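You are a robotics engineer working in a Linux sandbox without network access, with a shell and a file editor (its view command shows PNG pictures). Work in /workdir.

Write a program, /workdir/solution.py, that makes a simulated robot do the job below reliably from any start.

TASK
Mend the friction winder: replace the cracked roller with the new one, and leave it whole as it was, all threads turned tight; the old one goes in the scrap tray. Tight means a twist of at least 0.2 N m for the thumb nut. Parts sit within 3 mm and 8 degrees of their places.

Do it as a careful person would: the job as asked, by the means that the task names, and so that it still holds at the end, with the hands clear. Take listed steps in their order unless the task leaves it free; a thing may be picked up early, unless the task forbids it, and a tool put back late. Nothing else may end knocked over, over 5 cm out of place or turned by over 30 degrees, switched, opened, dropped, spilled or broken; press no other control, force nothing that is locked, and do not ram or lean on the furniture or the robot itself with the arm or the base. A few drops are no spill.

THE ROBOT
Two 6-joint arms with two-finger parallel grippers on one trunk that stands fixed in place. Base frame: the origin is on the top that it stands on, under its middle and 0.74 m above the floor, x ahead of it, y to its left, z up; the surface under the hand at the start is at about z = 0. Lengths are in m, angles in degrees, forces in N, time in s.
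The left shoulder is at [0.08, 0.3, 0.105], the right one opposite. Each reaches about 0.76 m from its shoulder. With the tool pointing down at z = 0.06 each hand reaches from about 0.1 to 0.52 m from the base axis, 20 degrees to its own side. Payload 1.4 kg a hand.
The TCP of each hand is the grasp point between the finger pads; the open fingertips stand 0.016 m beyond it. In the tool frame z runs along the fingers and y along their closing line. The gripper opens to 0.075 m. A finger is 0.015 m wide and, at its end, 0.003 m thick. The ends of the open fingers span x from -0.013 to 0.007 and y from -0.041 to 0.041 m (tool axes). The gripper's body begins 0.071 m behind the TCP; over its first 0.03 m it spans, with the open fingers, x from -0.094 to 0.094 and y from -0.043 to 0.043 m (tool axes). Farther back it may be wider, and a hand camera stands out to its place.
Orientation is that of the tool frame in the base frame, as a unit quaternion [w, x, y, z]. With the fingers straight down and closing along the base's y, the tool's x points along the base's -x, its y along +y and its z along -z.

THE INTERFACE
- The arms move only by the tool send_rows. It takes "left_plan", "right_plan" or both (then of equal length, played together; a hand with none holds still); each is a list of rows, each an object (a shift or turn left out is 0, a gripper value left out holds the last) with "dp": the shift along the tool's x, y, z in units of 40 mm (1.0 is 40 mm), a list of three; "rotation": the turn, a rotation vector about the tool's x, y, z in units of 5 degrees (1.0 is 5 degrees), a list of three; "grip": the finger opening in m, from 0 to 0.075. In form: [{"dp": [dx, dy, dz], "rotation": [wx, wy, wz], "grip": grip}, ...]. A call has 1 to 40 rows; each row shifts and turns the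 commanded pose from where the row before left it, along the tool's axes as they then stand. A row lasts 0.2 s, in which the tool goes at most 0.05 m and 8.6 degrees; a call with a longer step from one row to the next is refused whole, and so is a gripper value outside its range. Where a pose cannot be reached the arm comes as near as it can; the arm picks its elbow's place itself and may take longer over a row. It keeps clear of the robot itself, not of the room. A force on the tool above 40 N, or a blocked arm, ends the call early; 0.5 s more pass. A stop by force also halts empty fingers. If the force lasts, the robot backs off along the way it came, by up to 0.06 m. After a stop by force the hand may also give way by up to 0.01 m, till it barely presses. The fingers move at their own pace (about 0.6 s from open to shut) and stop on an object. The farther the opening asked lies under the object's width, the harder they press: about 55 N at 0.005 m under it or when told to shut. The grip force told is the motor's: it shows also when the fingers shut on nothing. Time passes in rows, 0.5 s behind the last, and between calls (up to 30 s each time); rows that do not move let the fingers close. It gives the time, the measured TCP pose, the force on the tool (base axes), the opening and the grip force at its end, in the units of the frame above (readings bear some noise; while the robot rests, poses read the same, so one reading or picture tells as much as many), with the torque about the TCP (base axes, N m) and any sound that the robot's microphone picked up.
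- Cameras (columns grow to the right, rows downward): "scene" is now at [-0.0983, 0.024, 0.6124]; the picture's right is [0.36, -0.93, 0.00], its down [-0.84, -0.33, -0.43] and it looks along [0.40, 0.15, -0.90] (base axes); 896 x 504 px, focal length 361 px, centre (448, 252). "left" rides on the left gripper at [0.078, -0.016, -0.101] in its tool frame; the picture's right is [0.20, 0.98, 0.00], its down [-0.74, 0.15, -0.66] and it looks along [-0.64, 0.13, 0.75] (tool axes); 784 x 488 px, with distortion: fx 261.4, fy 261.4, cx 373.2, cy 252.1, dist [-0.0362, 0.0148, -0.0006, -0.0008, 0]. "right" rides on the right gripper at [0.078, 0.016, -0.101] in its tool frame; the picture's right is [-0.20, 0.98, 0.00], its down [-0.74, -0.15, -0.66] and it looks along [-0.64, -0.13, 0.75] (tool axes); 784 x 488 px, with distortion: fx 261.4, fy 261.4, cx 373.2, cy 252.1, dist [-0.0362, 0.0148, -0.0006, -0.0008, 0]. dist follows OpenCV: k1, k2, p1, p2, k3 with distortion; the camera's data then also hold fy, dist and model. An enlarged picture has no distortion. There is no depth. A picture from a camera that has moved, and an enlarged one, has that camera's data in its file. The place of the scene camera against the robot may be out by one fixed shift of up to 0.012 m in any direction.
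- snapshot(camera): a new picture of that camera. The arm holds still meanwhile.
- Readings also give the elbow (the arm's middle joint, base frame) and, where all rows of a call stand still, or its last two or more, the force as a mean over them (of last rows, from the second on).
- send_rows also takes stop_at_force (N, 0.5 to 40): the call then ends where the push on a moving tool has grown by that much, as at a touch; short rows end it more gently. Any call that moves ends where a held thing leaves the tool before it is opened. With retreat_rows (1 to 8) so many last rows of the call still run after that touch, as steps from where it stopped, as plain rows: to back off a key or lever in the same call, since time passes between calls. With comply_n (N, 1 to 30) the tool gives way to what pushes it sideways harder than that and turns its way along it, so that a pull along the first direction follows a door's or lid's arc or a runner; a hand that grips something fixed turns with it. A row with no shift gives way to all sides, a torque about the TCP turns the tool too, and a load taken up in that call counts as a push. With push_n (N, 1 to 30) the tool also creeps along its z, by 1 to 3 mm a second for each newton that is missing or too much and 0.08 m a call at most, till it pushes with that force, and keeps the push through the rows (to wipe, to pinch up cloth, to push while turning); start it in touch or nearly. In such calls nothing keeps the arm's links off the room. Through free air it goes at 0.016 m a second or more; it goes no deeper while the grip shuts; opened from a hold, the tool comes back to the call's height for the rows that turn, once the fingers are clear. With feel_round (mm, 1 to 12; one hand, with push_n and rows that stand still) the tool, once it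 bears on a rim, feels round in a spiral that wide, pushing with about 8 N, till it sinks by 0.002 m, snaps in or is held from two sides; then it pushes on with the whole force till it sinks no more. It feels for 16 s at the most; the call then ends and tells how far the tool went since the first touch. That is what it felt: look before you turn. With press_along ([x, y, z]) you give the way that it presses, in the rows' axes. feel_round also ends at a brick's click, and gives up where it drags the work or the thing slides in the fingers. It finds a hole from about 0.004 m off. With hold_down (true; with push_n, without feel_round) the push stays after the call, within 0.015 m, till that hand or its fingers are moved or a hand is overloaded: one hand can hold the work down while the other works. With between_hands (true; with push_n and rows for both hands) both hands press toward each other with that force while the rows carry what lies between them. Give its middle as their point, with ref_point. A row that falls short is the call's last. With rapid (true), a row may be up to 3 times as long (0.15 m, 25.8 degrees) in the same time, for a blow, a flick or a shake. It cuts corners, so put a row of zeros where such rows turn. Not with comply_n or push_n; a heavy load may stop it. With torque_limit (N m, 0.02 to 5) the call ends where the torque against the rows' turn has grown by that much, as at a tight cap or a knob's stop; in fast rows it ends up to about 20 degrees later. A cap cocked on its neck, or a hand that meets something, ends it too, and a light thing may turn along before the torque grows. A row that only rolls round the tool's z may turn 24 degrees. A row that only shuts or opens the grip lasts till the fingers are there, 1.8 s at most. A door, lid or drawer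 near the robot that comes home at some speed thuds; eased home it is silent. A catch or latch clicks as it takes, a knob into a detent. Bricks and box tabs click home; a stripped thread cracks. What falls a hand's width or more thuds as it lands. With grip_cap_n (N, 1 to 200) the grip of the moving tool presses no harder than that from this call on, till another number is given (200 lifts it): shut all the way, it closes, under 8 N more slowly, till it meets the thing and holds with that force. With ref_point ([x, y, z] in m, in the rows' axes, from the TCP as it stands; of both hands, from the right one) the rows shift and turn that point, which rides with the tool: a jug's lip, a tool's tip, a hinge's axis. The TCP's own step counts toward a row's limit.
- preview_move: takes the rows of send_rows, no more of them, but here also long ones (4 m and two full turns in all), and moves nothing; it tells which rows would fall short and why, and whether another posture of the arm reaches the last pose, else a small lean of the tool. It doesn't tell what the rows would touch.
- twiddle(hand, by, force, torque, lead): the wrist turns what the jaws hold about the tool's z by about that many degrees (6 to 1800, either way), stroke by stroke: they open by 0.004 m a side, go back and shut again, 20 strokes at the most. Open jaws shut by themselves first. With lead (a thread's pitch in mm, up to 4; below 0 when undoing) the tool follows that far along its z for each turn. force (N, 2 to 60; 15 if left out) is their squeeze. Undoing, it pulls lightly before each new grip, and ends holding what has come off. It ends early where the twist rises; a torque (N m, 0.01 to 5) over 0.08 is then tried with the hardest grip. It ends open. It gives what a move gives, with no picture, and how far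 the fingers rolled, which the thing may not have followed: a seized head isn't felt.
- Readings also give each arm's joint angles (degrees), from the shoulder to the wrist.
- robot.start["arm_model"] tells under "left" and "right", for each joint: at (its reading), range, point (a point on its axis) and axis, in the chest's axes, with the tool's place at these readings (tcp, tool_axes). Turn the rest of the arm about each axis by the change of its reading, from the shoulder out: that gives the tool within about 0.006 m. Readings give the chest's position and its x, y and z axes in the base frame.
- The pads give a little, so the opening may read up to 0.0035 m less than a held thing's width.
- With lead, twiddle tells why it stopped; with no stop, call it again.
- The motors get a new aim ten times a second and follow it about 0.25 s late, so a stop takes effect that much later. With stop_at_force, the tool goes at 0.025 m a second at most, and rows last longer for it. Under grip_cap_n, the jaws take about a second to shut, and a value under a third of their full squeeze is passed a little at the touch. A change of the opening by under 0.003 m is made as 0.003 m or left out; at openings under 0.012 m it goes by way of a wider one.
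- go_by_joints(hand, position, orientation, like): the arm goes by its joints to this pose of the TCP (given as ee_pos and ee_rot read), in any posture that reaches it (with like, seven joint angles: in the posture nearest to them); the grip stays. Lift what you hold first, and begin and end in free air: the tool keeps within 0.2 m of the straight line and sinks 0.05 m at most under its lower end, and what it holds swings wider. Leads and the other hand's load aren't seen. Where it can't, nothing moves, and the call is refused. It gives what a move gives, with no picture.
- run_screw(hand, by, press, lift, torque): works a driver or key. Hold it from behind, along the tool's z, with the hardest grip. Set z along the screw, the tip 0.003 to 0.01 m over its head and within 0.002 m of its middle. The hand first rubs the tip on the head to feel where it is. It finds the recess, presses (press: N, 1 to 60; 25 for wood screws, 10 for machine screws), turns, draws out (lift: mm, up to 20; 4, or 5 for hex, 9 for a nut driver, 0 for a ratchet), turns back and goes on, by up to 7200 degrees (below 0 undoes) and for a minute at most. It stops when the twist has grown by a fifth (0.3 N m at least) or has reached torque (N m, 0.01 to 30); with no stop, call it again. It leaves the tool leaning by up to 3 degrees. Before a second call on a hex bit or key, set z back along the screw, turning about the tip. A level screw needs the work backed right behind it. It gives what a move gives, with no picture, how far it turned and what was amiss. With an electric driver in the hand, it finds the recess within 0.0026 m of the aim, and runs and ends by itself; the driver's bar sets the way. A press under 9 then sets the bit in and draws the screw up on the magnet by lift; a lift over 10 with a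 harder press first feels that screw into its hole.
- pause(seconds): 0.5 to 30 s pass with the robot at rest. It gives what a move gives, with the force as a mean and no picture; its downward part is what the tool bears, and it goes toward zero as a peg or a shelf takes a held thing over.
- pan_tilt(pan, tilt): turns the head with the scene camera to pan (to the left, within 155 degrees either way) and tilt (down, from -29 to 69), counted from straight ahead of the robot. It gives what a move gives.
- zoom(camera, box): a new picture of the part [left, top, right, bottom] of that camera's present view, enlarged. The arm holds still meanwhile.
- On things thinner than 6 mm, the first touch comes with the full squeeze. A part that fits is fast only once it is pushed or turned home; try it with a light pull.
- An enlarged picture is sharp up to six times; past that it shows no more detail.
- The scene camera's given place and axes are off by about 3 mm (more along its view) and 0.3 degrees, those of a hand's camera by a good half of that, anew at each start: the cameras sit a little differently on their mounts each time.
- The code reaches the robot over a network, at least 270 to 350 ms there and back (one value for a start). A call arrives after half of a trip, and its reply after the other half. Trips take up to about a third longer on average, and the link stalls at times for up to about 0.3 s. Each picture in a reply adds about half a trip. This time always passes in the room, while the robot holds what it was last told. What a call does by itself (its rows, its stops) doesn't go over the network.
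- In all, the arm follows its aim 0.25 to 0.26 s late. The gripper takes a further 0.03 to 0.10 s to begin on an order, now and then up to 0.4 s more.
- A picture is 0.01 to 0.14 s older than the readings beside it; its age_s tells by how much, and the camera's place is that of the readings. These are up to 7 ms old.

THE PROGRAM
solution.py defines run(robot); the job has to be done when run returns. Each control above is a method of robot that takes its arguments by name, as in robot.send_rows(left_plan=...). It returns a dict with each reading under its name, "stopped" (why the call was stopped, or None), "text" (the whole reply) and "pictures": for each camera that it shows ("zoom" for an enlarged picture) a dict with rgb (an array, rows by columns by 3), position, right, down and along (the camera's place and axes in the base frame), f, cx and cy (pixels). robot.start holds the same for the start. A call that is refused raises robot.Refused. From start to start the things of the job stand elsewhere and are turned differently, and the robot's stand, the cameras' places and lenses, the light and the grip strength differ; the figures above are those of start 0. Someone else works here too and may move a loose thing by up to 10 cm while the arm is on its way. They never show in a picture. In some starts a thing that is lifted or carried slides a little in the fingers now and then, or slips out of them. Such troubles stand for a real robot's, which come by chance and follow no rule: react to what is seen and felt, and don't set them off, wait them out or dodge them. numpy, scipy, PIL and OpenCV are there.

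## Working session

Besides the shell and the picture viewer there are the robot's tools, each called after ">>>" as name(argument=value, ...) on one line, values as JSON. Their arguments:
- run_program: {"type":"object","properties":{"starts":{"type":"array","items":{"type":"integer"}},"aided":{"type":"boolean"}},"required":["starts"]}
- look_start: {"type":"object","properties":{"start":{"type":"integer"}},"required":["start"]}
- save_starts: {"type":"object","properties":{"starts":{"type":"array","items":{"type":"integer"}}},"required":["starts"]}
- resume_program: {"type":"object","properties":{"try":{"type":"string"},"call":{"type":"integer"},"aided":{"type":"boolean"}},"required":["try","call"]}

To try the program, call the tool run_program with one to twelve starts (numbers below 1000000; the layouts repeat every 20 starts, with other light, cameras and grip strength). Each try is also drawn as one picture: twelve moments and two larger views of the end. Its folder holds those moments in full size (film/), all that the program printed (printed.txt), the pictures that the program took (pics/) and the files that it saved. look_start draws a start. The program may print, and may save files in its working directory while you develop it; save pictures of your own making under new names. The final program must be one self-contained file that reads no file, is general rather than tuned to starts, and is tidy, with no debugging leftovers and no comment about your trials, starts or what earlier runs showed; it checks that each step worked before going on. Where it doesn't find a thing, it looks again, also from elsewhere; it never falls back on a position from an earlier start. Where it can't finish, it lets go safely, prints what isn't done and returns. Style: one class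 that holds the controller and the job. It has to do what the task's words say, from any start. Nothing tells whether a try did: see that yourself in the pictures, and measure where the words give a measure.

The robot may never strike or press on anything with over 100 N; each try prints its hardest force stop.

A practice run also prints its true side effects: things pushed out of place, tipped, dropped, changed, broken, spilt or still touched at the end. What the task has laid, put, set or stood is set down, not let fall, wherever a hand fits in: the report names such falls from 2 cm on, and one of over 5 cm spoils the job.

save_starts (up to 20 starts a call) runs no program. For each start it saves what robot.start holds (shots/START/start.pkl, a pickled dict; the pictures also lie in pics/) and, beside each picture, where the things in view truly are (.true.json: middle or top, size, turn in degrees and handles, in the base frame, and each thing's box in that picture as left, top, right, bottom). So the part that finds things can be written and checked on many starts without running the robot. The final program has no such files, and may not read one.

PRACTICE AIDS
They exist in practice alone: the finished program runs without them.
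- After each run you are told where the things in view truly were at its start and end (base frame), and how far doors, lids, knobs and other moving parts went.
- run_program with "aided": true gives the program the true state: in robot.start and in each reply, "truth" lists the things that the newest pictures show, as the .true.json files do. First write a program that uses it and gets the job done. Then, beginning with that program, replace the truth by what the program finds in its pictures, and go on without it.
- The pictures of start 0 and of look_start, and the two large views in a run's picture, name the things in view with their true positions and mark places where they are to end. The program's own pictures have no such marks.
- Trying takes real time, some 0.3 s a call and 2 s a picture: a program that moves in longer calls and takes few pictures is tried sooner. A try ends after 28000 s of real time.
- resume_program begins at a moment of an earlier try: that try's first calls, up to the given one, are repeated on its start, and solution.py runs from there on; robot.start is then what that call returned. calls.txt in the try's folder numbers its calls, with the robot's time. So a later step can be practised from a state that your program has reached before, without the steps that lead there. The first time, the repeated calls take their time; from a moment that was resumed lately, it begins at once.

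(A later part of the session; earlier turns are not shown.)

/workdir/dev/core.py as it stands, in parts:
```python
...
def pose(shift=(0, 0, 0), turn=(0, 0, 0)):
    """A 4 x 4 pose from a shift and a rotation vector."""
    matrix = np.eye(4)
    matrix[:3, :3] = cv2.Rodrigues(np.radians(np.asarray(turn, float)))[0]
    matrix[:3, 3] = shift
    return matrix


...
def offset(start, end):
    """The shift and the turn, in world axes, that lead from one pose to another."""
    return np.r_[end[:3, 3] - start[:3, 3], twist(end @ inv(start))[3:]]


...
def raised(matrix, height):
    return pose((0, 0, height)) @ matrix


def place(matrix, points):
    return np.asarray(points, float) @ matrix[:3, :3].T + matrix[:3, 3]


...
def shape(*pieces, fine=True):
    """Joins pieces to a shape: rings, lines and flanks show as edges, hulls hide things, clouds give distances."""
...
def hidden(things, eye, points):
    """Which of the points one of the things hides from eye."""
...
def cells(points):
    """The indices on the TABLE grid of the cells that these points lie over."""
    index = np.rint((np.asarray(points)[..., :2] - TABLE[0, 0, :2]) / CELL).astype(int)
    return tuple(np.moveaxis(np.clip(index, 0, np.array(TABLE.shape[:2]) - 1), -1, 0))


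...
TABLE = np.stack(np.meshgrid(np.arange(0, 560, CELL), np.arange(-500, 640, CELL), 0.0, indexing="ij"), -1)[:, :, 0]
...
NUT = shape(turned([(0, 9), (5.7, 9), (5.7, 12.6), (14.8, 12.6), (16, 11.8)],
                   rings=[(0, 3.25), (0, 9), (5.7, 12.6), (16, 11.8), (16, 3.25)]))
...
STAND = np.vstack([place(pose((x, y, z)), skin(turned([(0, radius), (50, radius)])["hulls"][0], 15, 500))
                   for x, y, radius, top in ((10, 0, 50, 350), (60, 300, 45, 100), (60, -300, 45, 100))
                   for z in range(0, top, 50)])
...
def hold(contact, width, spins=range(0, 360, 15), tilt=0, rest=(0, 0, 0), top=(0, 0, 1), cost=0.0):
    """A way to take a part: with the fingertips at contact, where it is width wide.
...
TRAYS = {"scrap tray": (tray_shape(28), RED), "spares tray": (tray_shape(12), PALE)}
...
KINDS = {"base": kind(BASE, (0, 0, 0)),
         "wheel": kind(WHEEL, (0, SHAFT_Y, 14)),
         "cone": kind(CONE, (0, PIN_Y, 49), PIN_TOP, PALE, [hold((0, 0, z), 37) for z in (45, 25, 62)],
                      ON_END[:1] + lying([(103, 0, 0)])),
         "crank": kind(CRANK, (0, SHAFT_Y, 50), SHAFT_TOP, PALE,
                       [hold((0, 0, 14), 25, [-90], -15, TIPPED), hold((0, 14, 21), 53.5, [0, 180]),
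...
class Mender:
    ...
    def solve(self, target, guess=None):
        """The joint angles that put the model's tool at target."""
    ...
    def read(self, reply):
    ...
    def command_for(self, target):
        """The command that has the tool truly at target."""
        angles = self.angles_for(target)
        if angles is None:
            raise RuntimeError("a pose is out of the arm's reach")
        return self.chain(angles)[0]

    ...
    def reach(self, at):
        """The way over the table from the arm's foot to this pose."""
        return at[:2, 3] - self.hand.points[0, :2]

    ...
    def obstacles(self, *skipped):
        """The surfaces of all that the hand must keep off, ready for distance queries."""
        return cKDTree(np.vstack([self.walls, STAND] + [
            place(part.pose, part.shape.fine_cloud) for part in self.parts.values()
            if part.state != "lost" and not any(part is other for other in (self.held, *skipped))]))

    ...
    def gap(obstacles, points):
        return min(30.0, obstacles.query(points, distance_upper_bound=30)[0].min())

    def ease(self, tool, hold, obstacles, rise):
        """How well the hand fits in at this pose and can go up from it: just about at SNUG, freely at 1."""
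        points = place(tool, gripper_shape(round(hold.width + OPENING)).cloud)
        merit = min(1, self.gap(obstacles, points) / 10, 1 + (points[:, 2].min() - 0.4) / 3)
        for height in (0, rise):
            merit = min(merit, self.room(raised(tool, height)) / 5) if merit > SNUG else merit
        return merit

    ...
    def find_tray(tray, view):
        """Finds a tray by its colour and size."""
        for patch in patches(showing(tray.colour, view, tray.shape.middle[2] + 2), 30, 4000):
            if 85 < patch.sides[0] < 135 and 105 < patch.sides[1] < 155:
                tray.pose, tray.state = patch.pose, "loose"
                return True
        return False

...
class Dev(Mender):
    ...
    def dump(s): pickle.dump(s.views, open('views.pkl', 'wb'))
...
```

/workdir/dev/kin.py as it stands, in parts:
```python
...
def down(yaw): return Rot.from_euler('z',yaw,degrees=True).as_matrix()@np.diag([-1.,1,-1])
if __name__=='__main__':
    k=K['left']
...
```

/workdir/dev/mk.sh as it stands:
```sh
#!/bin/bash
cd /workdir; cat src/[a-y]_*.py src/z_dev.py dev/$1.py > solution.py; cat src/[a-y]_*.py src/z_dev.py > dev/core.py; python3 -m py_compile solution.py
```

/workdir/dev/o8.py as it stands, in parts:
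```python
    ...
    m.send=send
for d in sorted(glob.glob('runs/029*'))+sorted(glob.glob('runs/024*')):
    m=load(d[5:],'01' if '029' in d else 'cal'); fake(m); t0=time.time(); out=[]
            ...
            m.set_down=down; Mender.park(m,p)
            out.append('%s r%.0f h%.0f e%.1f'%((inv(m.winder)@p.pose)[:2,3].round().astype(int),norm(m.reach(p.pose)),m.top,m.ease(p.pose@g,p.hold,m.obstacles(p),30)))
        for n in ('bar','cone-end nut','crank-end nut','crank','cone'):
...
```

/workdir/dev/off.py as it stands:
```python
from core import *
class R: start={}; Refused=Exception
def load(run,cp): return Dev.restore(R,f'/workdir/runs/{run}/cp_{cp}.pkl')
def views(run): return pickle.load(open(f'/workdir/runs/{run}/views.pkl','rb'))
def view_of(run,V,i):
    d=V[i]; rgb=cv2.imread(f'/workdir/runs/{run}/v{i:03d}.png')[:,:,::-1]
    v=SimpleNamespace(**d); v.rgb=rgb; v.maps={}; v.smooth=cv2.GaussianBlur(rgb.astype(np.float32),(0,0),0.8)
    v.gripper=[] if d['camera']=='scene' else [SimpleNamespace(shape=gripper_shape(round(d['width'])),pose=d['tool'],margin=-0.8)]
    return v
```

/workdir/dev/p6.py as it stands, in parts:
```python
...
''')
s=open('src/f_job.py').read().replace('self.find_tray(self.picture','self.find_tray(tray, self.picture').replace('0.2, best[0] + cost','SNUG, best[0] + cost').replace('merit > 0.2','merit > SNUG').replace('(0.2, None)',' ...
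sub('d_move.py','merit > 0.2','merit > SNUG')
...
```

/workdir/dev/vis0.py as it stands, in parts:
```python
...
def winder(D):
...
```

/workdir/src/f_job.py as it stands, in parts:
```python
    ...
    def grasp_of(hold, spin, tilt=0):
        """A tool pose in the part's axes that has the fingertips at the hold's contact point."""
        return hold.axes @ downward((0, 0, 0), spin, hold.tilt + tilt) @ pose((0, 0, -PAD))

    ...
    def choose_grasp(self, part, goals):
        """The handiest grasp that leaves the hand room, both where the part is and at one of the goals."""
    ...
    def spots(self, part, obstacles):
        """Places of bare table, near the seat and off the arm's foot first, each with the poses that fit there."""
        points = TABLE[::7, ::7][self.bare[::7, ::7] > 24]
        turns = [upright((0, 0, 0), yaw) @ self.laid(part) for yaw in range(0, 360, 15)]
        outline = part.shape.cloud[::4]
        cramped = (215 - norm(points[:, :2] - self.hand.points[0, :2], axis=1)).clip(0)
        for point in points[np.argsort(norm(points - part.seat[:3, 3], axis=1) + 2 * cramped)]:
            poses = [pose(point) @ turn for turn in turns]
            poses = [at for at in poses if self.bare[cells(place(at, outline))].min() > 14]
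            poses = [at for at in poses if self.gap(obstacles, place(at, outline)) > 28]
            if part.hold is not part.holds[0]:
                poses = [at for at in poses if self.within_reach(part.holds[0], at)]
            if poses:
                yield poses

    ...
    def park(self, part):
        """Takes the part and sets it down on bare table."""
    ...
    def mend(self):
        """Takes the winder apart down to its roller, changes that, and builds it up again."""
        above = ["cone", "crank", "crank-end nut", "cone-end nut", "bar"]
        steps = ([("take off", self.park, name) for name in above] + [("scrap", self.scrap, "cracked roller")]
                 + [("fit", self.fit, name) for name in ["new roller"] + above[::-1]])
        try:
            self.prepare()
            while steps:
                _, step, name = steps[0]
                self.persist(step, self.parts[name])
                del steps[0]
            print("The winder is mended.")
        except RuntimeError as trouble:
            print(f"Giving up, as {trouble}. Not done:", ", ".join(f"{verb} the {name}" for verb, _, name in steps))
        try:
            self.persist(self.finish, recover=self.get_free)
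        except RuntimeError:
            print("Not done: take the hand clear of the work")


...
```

View /workdir/runs/033_start97/film.png

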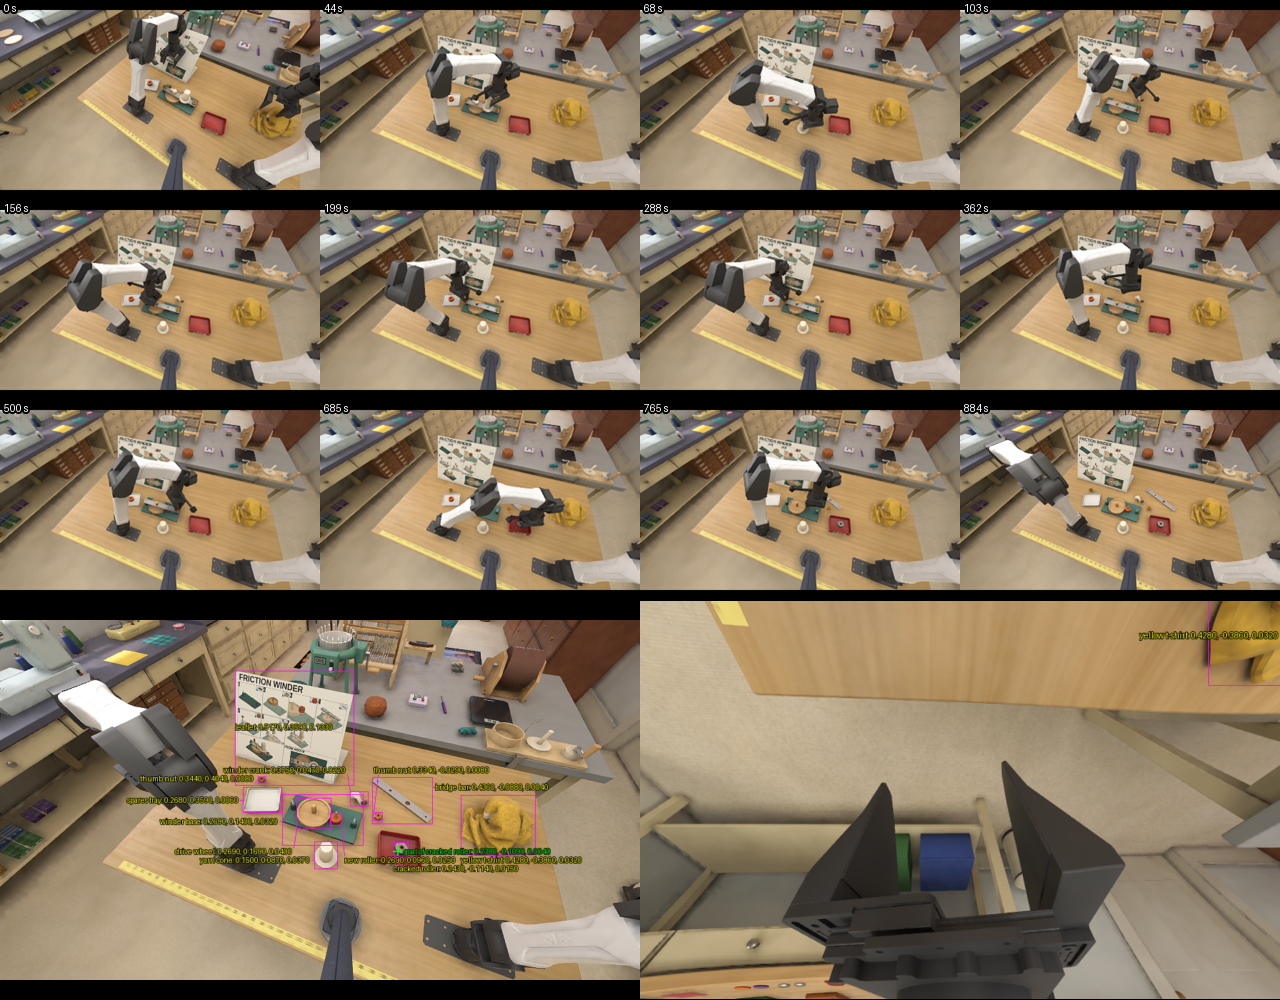

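```bash
cd /workdir; cat > dev/o9.py <<'E'
import sys,glob; sys.path.insert(0,'dev')
from off import *
def fake(m):
    def send(c,grip=None,**k):
        m.hand.command=m.hand.reading=m.hand.aim=c[-1]; m.hand.angles=m.solve(c[-1]); m.hand.push=0
        if grip is not None: m.hand.width=grip
        m.top=max(x[2,3] for x in c)
    m.send=send
def draw(m,name=''):
    im=np.zeros(m.bare.shape+(3,),np.uint8); im[m.bare>0]=(90,90,90); im[m.bare>24]=(150,150,150)
    r=norm(TABLE[...,:2]-m.hand.points[0,:2],axis=2)
    for R in (215,385,480): im[abs(r-R)<1.2]=(255,200,0)
    im[cells(m.walls)]=(0,0,255); im[cells(STAND)]=(0,0,255)
    for n,p in m.parts.items():
        if p.state!='lost': im[cells(place(p.pose,p.shape.fine_cloud))]=(0,160,0) if p.state=='seated' else (0,255,255)
    im=np.ascontiguousarray(im[::-1,::-1][:,:430]); cv2.putText(im,name,(4,14),0,0.5,(255,255,255)); return im
def parked(d):
    m=load(d[5:],'01' if '029' in d else 'cal'); fake(m); out=[]
    for n in ('cone','crank','crank-end nut','cone-end nut','bar'):
        p=m.parts[n]; g=m.choose_grasp(p,()) if p.shape is not NUT else m.grasp_of(p.hold,0)
        m.send([m.command_for(raised(p.pose@g,p.rise+8))],p.hold.width); p.in_hand=inv(g); m.held=p; p.state='held'
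        m.pick=m.check_grasp=lambda *a:None
        def down(p,goal): p.pose=goal; p.state='loose'; m.held=None
        m.set_down=down; Mender.park(m,p)
        out.append('r%.0f h%.0f e%.1f'%(norm(m.reach(p.pose)),m.top,m.ease(p.pose@g,p.hold,m.obstacles(p),30)))
    return m,out
ALL=sorted(glob.glob('runs/029*'))+sorted(glob.glob('runs/024*'))
if __name__=='__main__':
    ims=[]
    for d in ALL:
        t0=time.time(); m,out=parked(d); ims.append(draw(m,d[9:]))
        print(d[9:],m.winder[:2,3].round(),' | '.join(out),'%.0fs'%(time.time()-t0),flush=True)
    cv2.imwrite('pics/park.png',np.vstack([np.hstack(ims[i:i+4]) for i in range(0,20,4)]))
E
python3 - <<'E'
p='src/f_job.py'; s=open(p).read()
old='''        cramped = (215 - norm(points[:, :2] - self.hand.points[0, :2], axis=1)).clip(0)
        for point in points[np.argsort(norm(points - part.seat[:3, 3], axis=1) + 2 * cramped)]:
'''
new='''        awkward = (abs(norm(points[:, :2] - self.hand.points[0, :2], axis=1) - 295) - 85).clip(0)
        for point in points[np.argsort(norm(points - part.seat[:3, 3], axis=1) + 3 * awkward)]:
'''
assert old in s; s=s.replace(old,new)
s=s.replace("near the seat and off the arm's foot first, each","near the seat and within easy reach first, each")
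open(p,'w').write(s)
E
dev/mk.sh y6; OMP_NUM_THREADS=1 timeout 570 python3 dev/o9.py
```

```text
start65 [262. 146.] r214 h140 e1.0 | r330 h115 e1.0 | r234 h93 e1.0 | r379 h96 e1.0 | r288 h99 e1.0 4s
start66 [266. 147.] r214 h141 e1.0 | r220 h109 e1.0 | r276 h93 e1.0 | r289 h95 e1.0 | r388 h108 e1.0 5s
start68 [215. 147.] r357 h144 e1.0 | r292 h120 e1.0 | r234 h97 e1.0 | r246 h195 e1.0 | r329 h113 e1.0 8s
start69 [230. 132.] r215 h140 e1.0 | r310 h116 e1.0 | r248 h95 e1.0 | r359 h96 e1.0 | r387 h106 e1.0 4s
start72 [278. 136.] r232 h143 e1.0 | r248 h112 e1.0 | r304 h136 e1.0 | r363 h99 e1.0 | r382 h111 e1.0 6s
start73 [270. 144.] r214 h141 e1.0 | r361 h115 e1.0 | r220 h93 e1.0 | r289 h96 e1.0 | r413 h107 e1.0 4s
start77 [265. 132.] r227 h142 e1.0 | r179 h120 e1.0 | r302 h135 e1.0 | r328 h97 e1.0 | r435 h110 e1.0 8s
start79 [270. 140.] r213 h140 e1.0 | r343 h113 e1.0 | r234 h92 e1.0 | r357 h95 e1.0 | r367 h103 e1.0 3s
start41 [265. 191.] r379 h138 e1.0 | r312 h111 e1.0 | r230 h90 e1.0 | r300 h90 e1.0 | r213 h97 e1.0 3s
start42 [280. 135.] r232 h138 e1.0 | r343 h115 e1.0 | r248 h91 e1.0 | r369 h91 e1.0 | r315 h205 e1.0 13s
start43 [218. 147.] r215 h137 e1.0 | r292 h114 e1.0 | r234 h93 e1.0 | r320 h93 e1.0 | r290 h98 e1.0 4s
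start44 [275. 199.] r219 h133 e1.0 | r323 h101 e1.0 | r230 h87 e1.0 | r365 h91 e1.0 | r382 h101 e1.0 3s
start45 [264. 131.] r227 h139 e1.0 | r336 h114 e1.0 | r234 h93 e1.0 | r388 h94 e1.0 | r282 h99 e1.0 4s
start47 [279. 141.] r219 h137 e1.0 | r343 h113 e1.0 | r318 h91 e1.0 | r339 h93 e1.0 | r381 h100 e1.0 3s
start49 [223. 149.] r216 h136 e1.0 | r292 h112 e1.0 | r234 h91 e1.0 | r377 h95 e1.0 | r371 h103 e1.0 3s
start50 [266. 183.] r214 h136 e1.0 | r316 h104 e1.0 | r227 h91 e1.0 | r341 h91 e1.0 | r310 h99 e1.0 4s
start54 [260.  39.] r320 h136 e1.0 | r379 h112 e1.0 | r293 h91 e1.0 | r384 h93 e1.0 | r159 h110 e1.0 4s
start55 [229. 187.] r343 h140 e1.0 | r289 h112 e1.0 | r240 h93 e1.0 | r365 h96 e1.0 | r335 h108 e1.0 4s
start56 [226. 140.] r215 h138 e1.0 | r234 h146 e1.0 | r271 h117 e1.0 | r363 h94 e1.0 | r428 h242 e1.0 15s
start58 [210. 135.] r213 h139 e1.0 | r279 h109 e1.0 | r220 h95 e1.0 | r363 h96 e1.0 | r344 h103 e1.0 3s
```

View /workdir/pics/park.png

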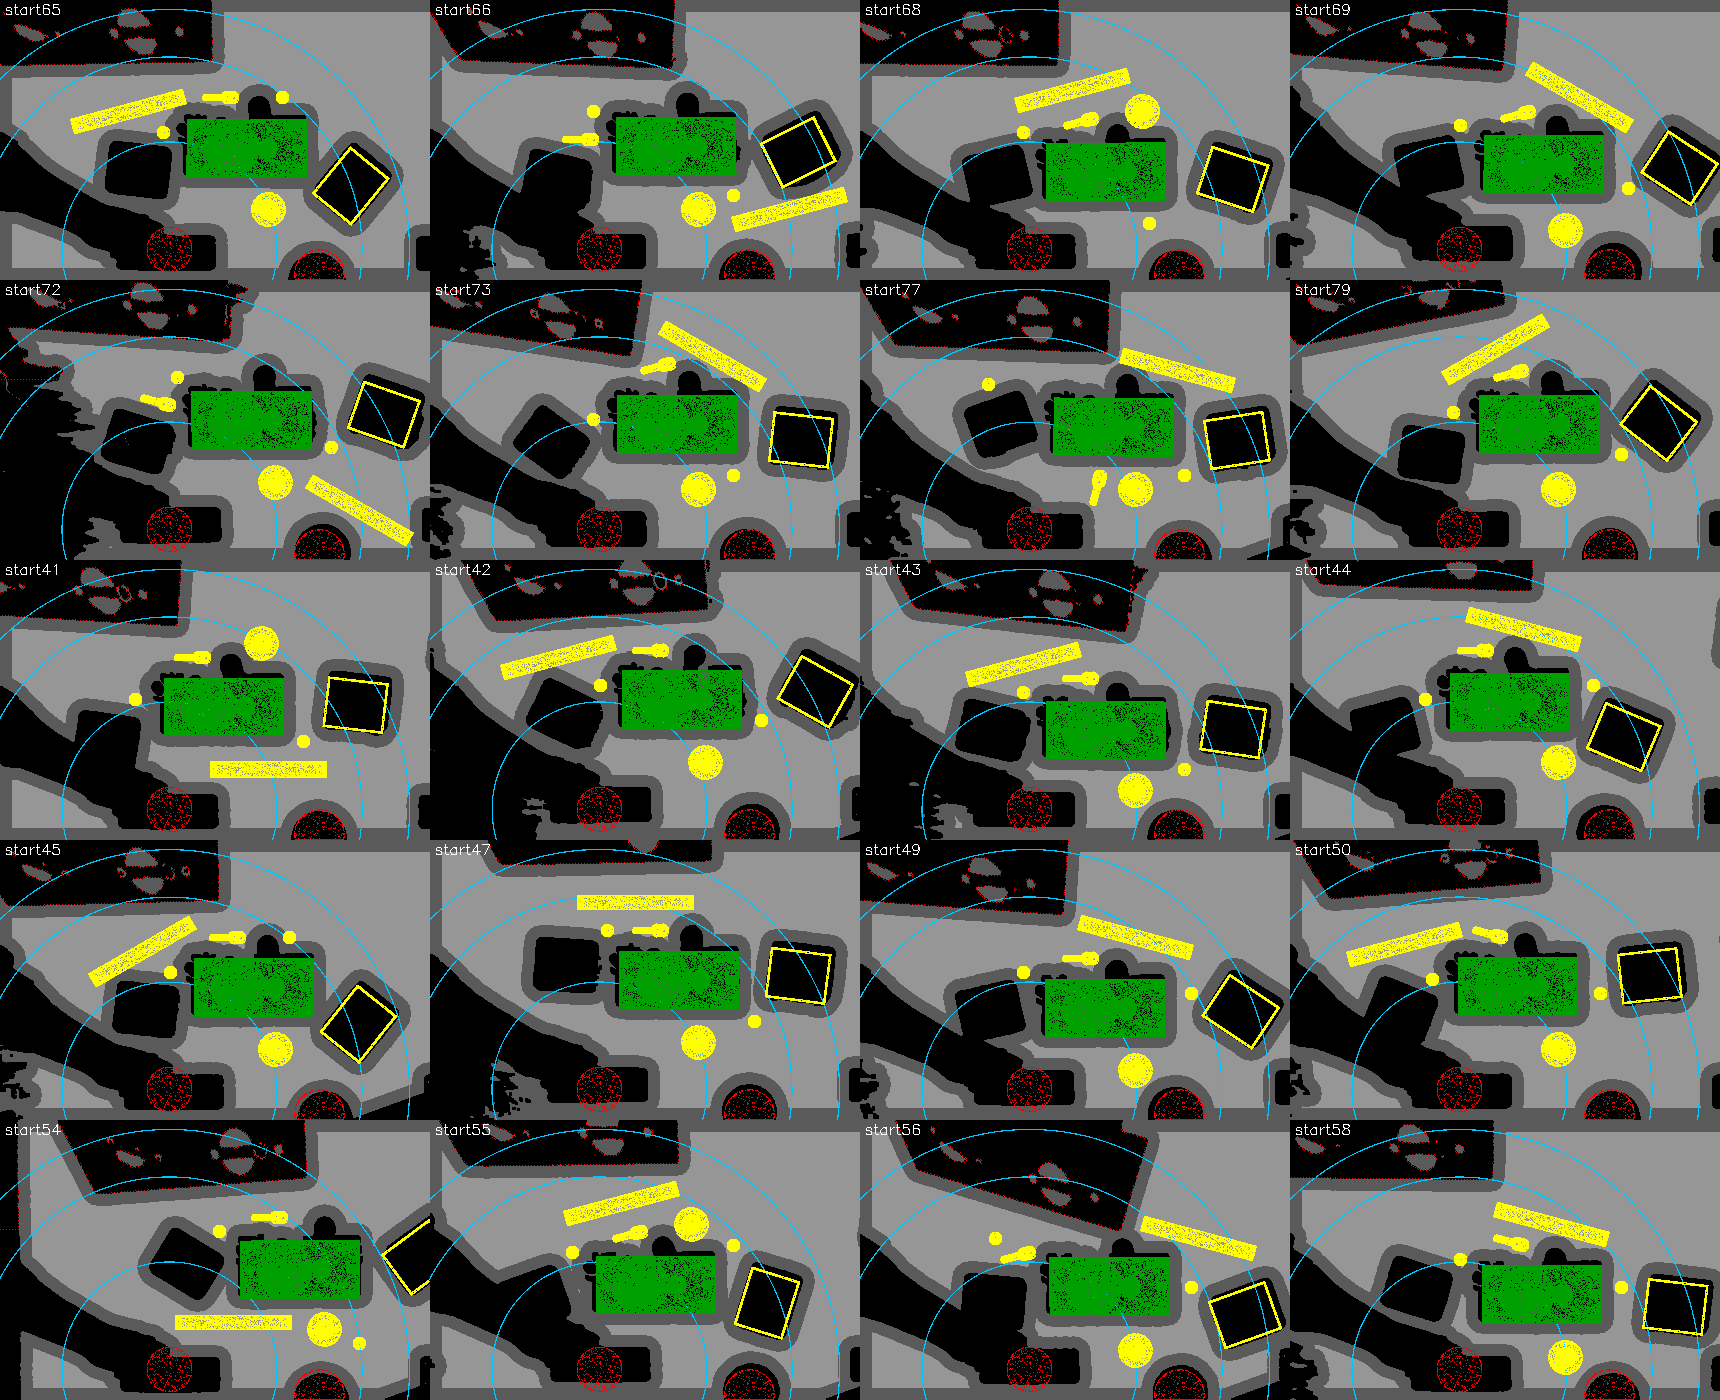

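```bash
cd /workdir; for d in runs/02[2349]* runs/03[23]*; do [ -f $d/log.txt ] && echo "$(basename $d) $(grep -c . $d/log.txt) $(grep MISHAP $d/log.txt | sed 's/MISHAP//' | uniq -c | tr -s ' ' | tr '\n' ';')"; done; cat > dev/mv.py <<'E'
import sys,glob,os; sys.path.insert(0,'dev')
from off import *
for d in sorted(glob.glob('runs/02[2349]*')+glob.glob('runs/03[3-9]*')+glob.glob('runs/04*')):
    if not os.path.exists(d+'/views.pkl'): continue
    try: V=views(d[5:])
    except Exception as e: print(d,e); continue
    for n in KINDS:
        last=None;lost=False
        for v in V:
            if 'parts' not in v or n not in v['parts']: continue
            st,p=v['parts'][n][:2]
            if st=='lost': lost=True
            else:
                if lost and last is not None:
                    o=offset(last[1],p); print(d[5:],n,last[0],'->',st,o[:3].round(),'dist %.0f'%norm(o[:2]),o[3:].round(),'at',p[:2,3].round())
                last=(st,p);lost=False
E
python3 dev/mv.py
```

```text
022_start0 164 
023_start20 441 
023_start21 373  1 the bar has left the fingers; 1 the hand can't get at the bar; 4 the left hand was held up: out of reach;
023_start23 429  1 there is no clear way for the hand; 6 the left hand was held up: out of reach;
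023_start24 136  6 the winder isn't where it was;
023_start26 433 
023_start28 427 
023_start30 136  6 the winder isn't where it was;
023_start33 430 
023_start34 432 
023_start35 419 
023_start36 428  6 the left hand was held up: out of reach;
023_start39 429 
024_start41 836 
024_start42 865 
024_start43 844 
024_start44 802 
024_start45 847 
024_start47 856 
024_start49 858  2 the left hand was held up: it met something;
024_start50 418  1 the cone-end nut has left the fingers; 1 the cone-end nut wasn't found; 4 the cone-end nut isn't where it was;
024_start54 997  1 the left hand was held up: it met something; 1 the bar doesn't go on;
024_start55 809 
024_start56 804 
024_start58 780 
029_start65 826  1 the bar isn't where it was;
029_start66 868  1 the cone-end nut isn't where it was; 1 the winder isn't where it was;
029_start68 833 
029_start69 802 
029_start72 840 
029_start73 881 
029_start77 861 
029_start79 835 
032_start74 840  1 the winder isn't where it was; 1 the crank isn't where it was; 7 the hand can't get at the crank;
032_start76 840  1 the winder isn't where it was;
033_start62 836 
033_start74 865 
033_start76 829 
033_start97 532  1 the bar isn't where it was; 7 the hand can't get at the bar;
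024_start50 cone-end nut held -> loose [  3. -87. -58.] dist 87 [ -1.  -2. -91.] at [268.  -5.]
024_start50 cone-end nut loose -> loose [ 2. -8. -6.] dist 8 [ 2.  0. -8.] at [270. -13.]
024_start50 cone-end nut loose -> loose [-2.  8.  6.] dist 8 [-2. -0.  7.] at [268.  -5.]
024_start50 cone-end nut loose -> loose [ 2. -8. -6.] dist 8 [ 2.  0. -7.] at [269. -13.]
029_start65 bar loose -> loose [ -6. -52.  -0.] dist 52 [-0. -0.  1.] at [385.   9.]
029_start66 cone-end nut loose -> loose [ 41. -61.   1.] dist 74 [  0.  -1. -53.] at [364. -85.]
033_start97 bar loose -> loose [ 15. -90.   0.] dist 91 [-1. -1.  1.] at [422. -87.]
```

```bash
cd /workdir; cat > dev/o10.py <<'E'
import sys; sys.path.insert(0,'dev')
from o9 import *
half=int(sys.argv[1]); fails=[]; tot={}
for d in ALL[half::2]:
    rng=np.random.default_rng(int(d[-2:])); m,_=parked(d); m.find_tray(m.parts['spares tray'],view_of(d[5:],views(d[5:]),2))
    for n in ('bar','cone-end nut','crank-end nut','crank','cone'):
        p=m.parts[n]; at=p.pose; ob=m.obstacles(p); k=0
        for _ in range(200):
            a=rng.uniform(0,6.283); p.pose=pose(rng.uniform(50,100)*np.array([np.cos(a),np.sin(a),0]))@at
            c=place(p.pose,p.shape.cloud)
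            if m.gap(ob,c)<12 or c[:,0].min()<0 or hidden([q for q in m.parts.values() if q.state!='lost' and q is not p],np.array([*p.pose[:2,3],5000]),c).any(): continue
            if any(abs(place(inv(m.parts[t].pose),p.pose[:3,3])).max()<50 for t in TRAYS): continue
            k+=1; t=tot.setdefault(n,[0,0]); t[0]+=1
            try: m.choose_grasp(p,())
            except RuntimeError: t[1]+=1; fails.append((d,n,p.pose)); print(d,n,p.pose[:2,3].round(),'r%.0f gap %.0f'%(norm(m.reach(p.pose)),m.gap(ob,c)),m.parts['spares tray'].state,flush=True)
            if k==5: break
        p.pose=p.seat; p.state='seated'
print(tot); pickle.dump(fails,open(f'dev/fails{half}.pkl','wb'))
E
export OMP_NUM_THREADS=1; (timeout 575 python3 dev/o10.py 0 > /tmp/a.txt 2>&1 &  timeout 575 python3 dev/o10.py 1 > /tmp/b.txt 2>&1; wait); cat /tmp/a.txt; echo; cat /tmp/b.txt
```

```text
runs/029_start77 crank [120. 214.] r105 gap 21 lost
{'bar': [50, 0], 'cone-end nut': [50, 0], 'crank-end nut': [50, 0], 'crank': [50, 1], 'cone': [50, 0]}

{'bar': [45, 0], 'cone-end nut': [50, 0], 'crank-end nut': [50, 0], 'crank': [50, 0], 'cone': [50, 0]}
```

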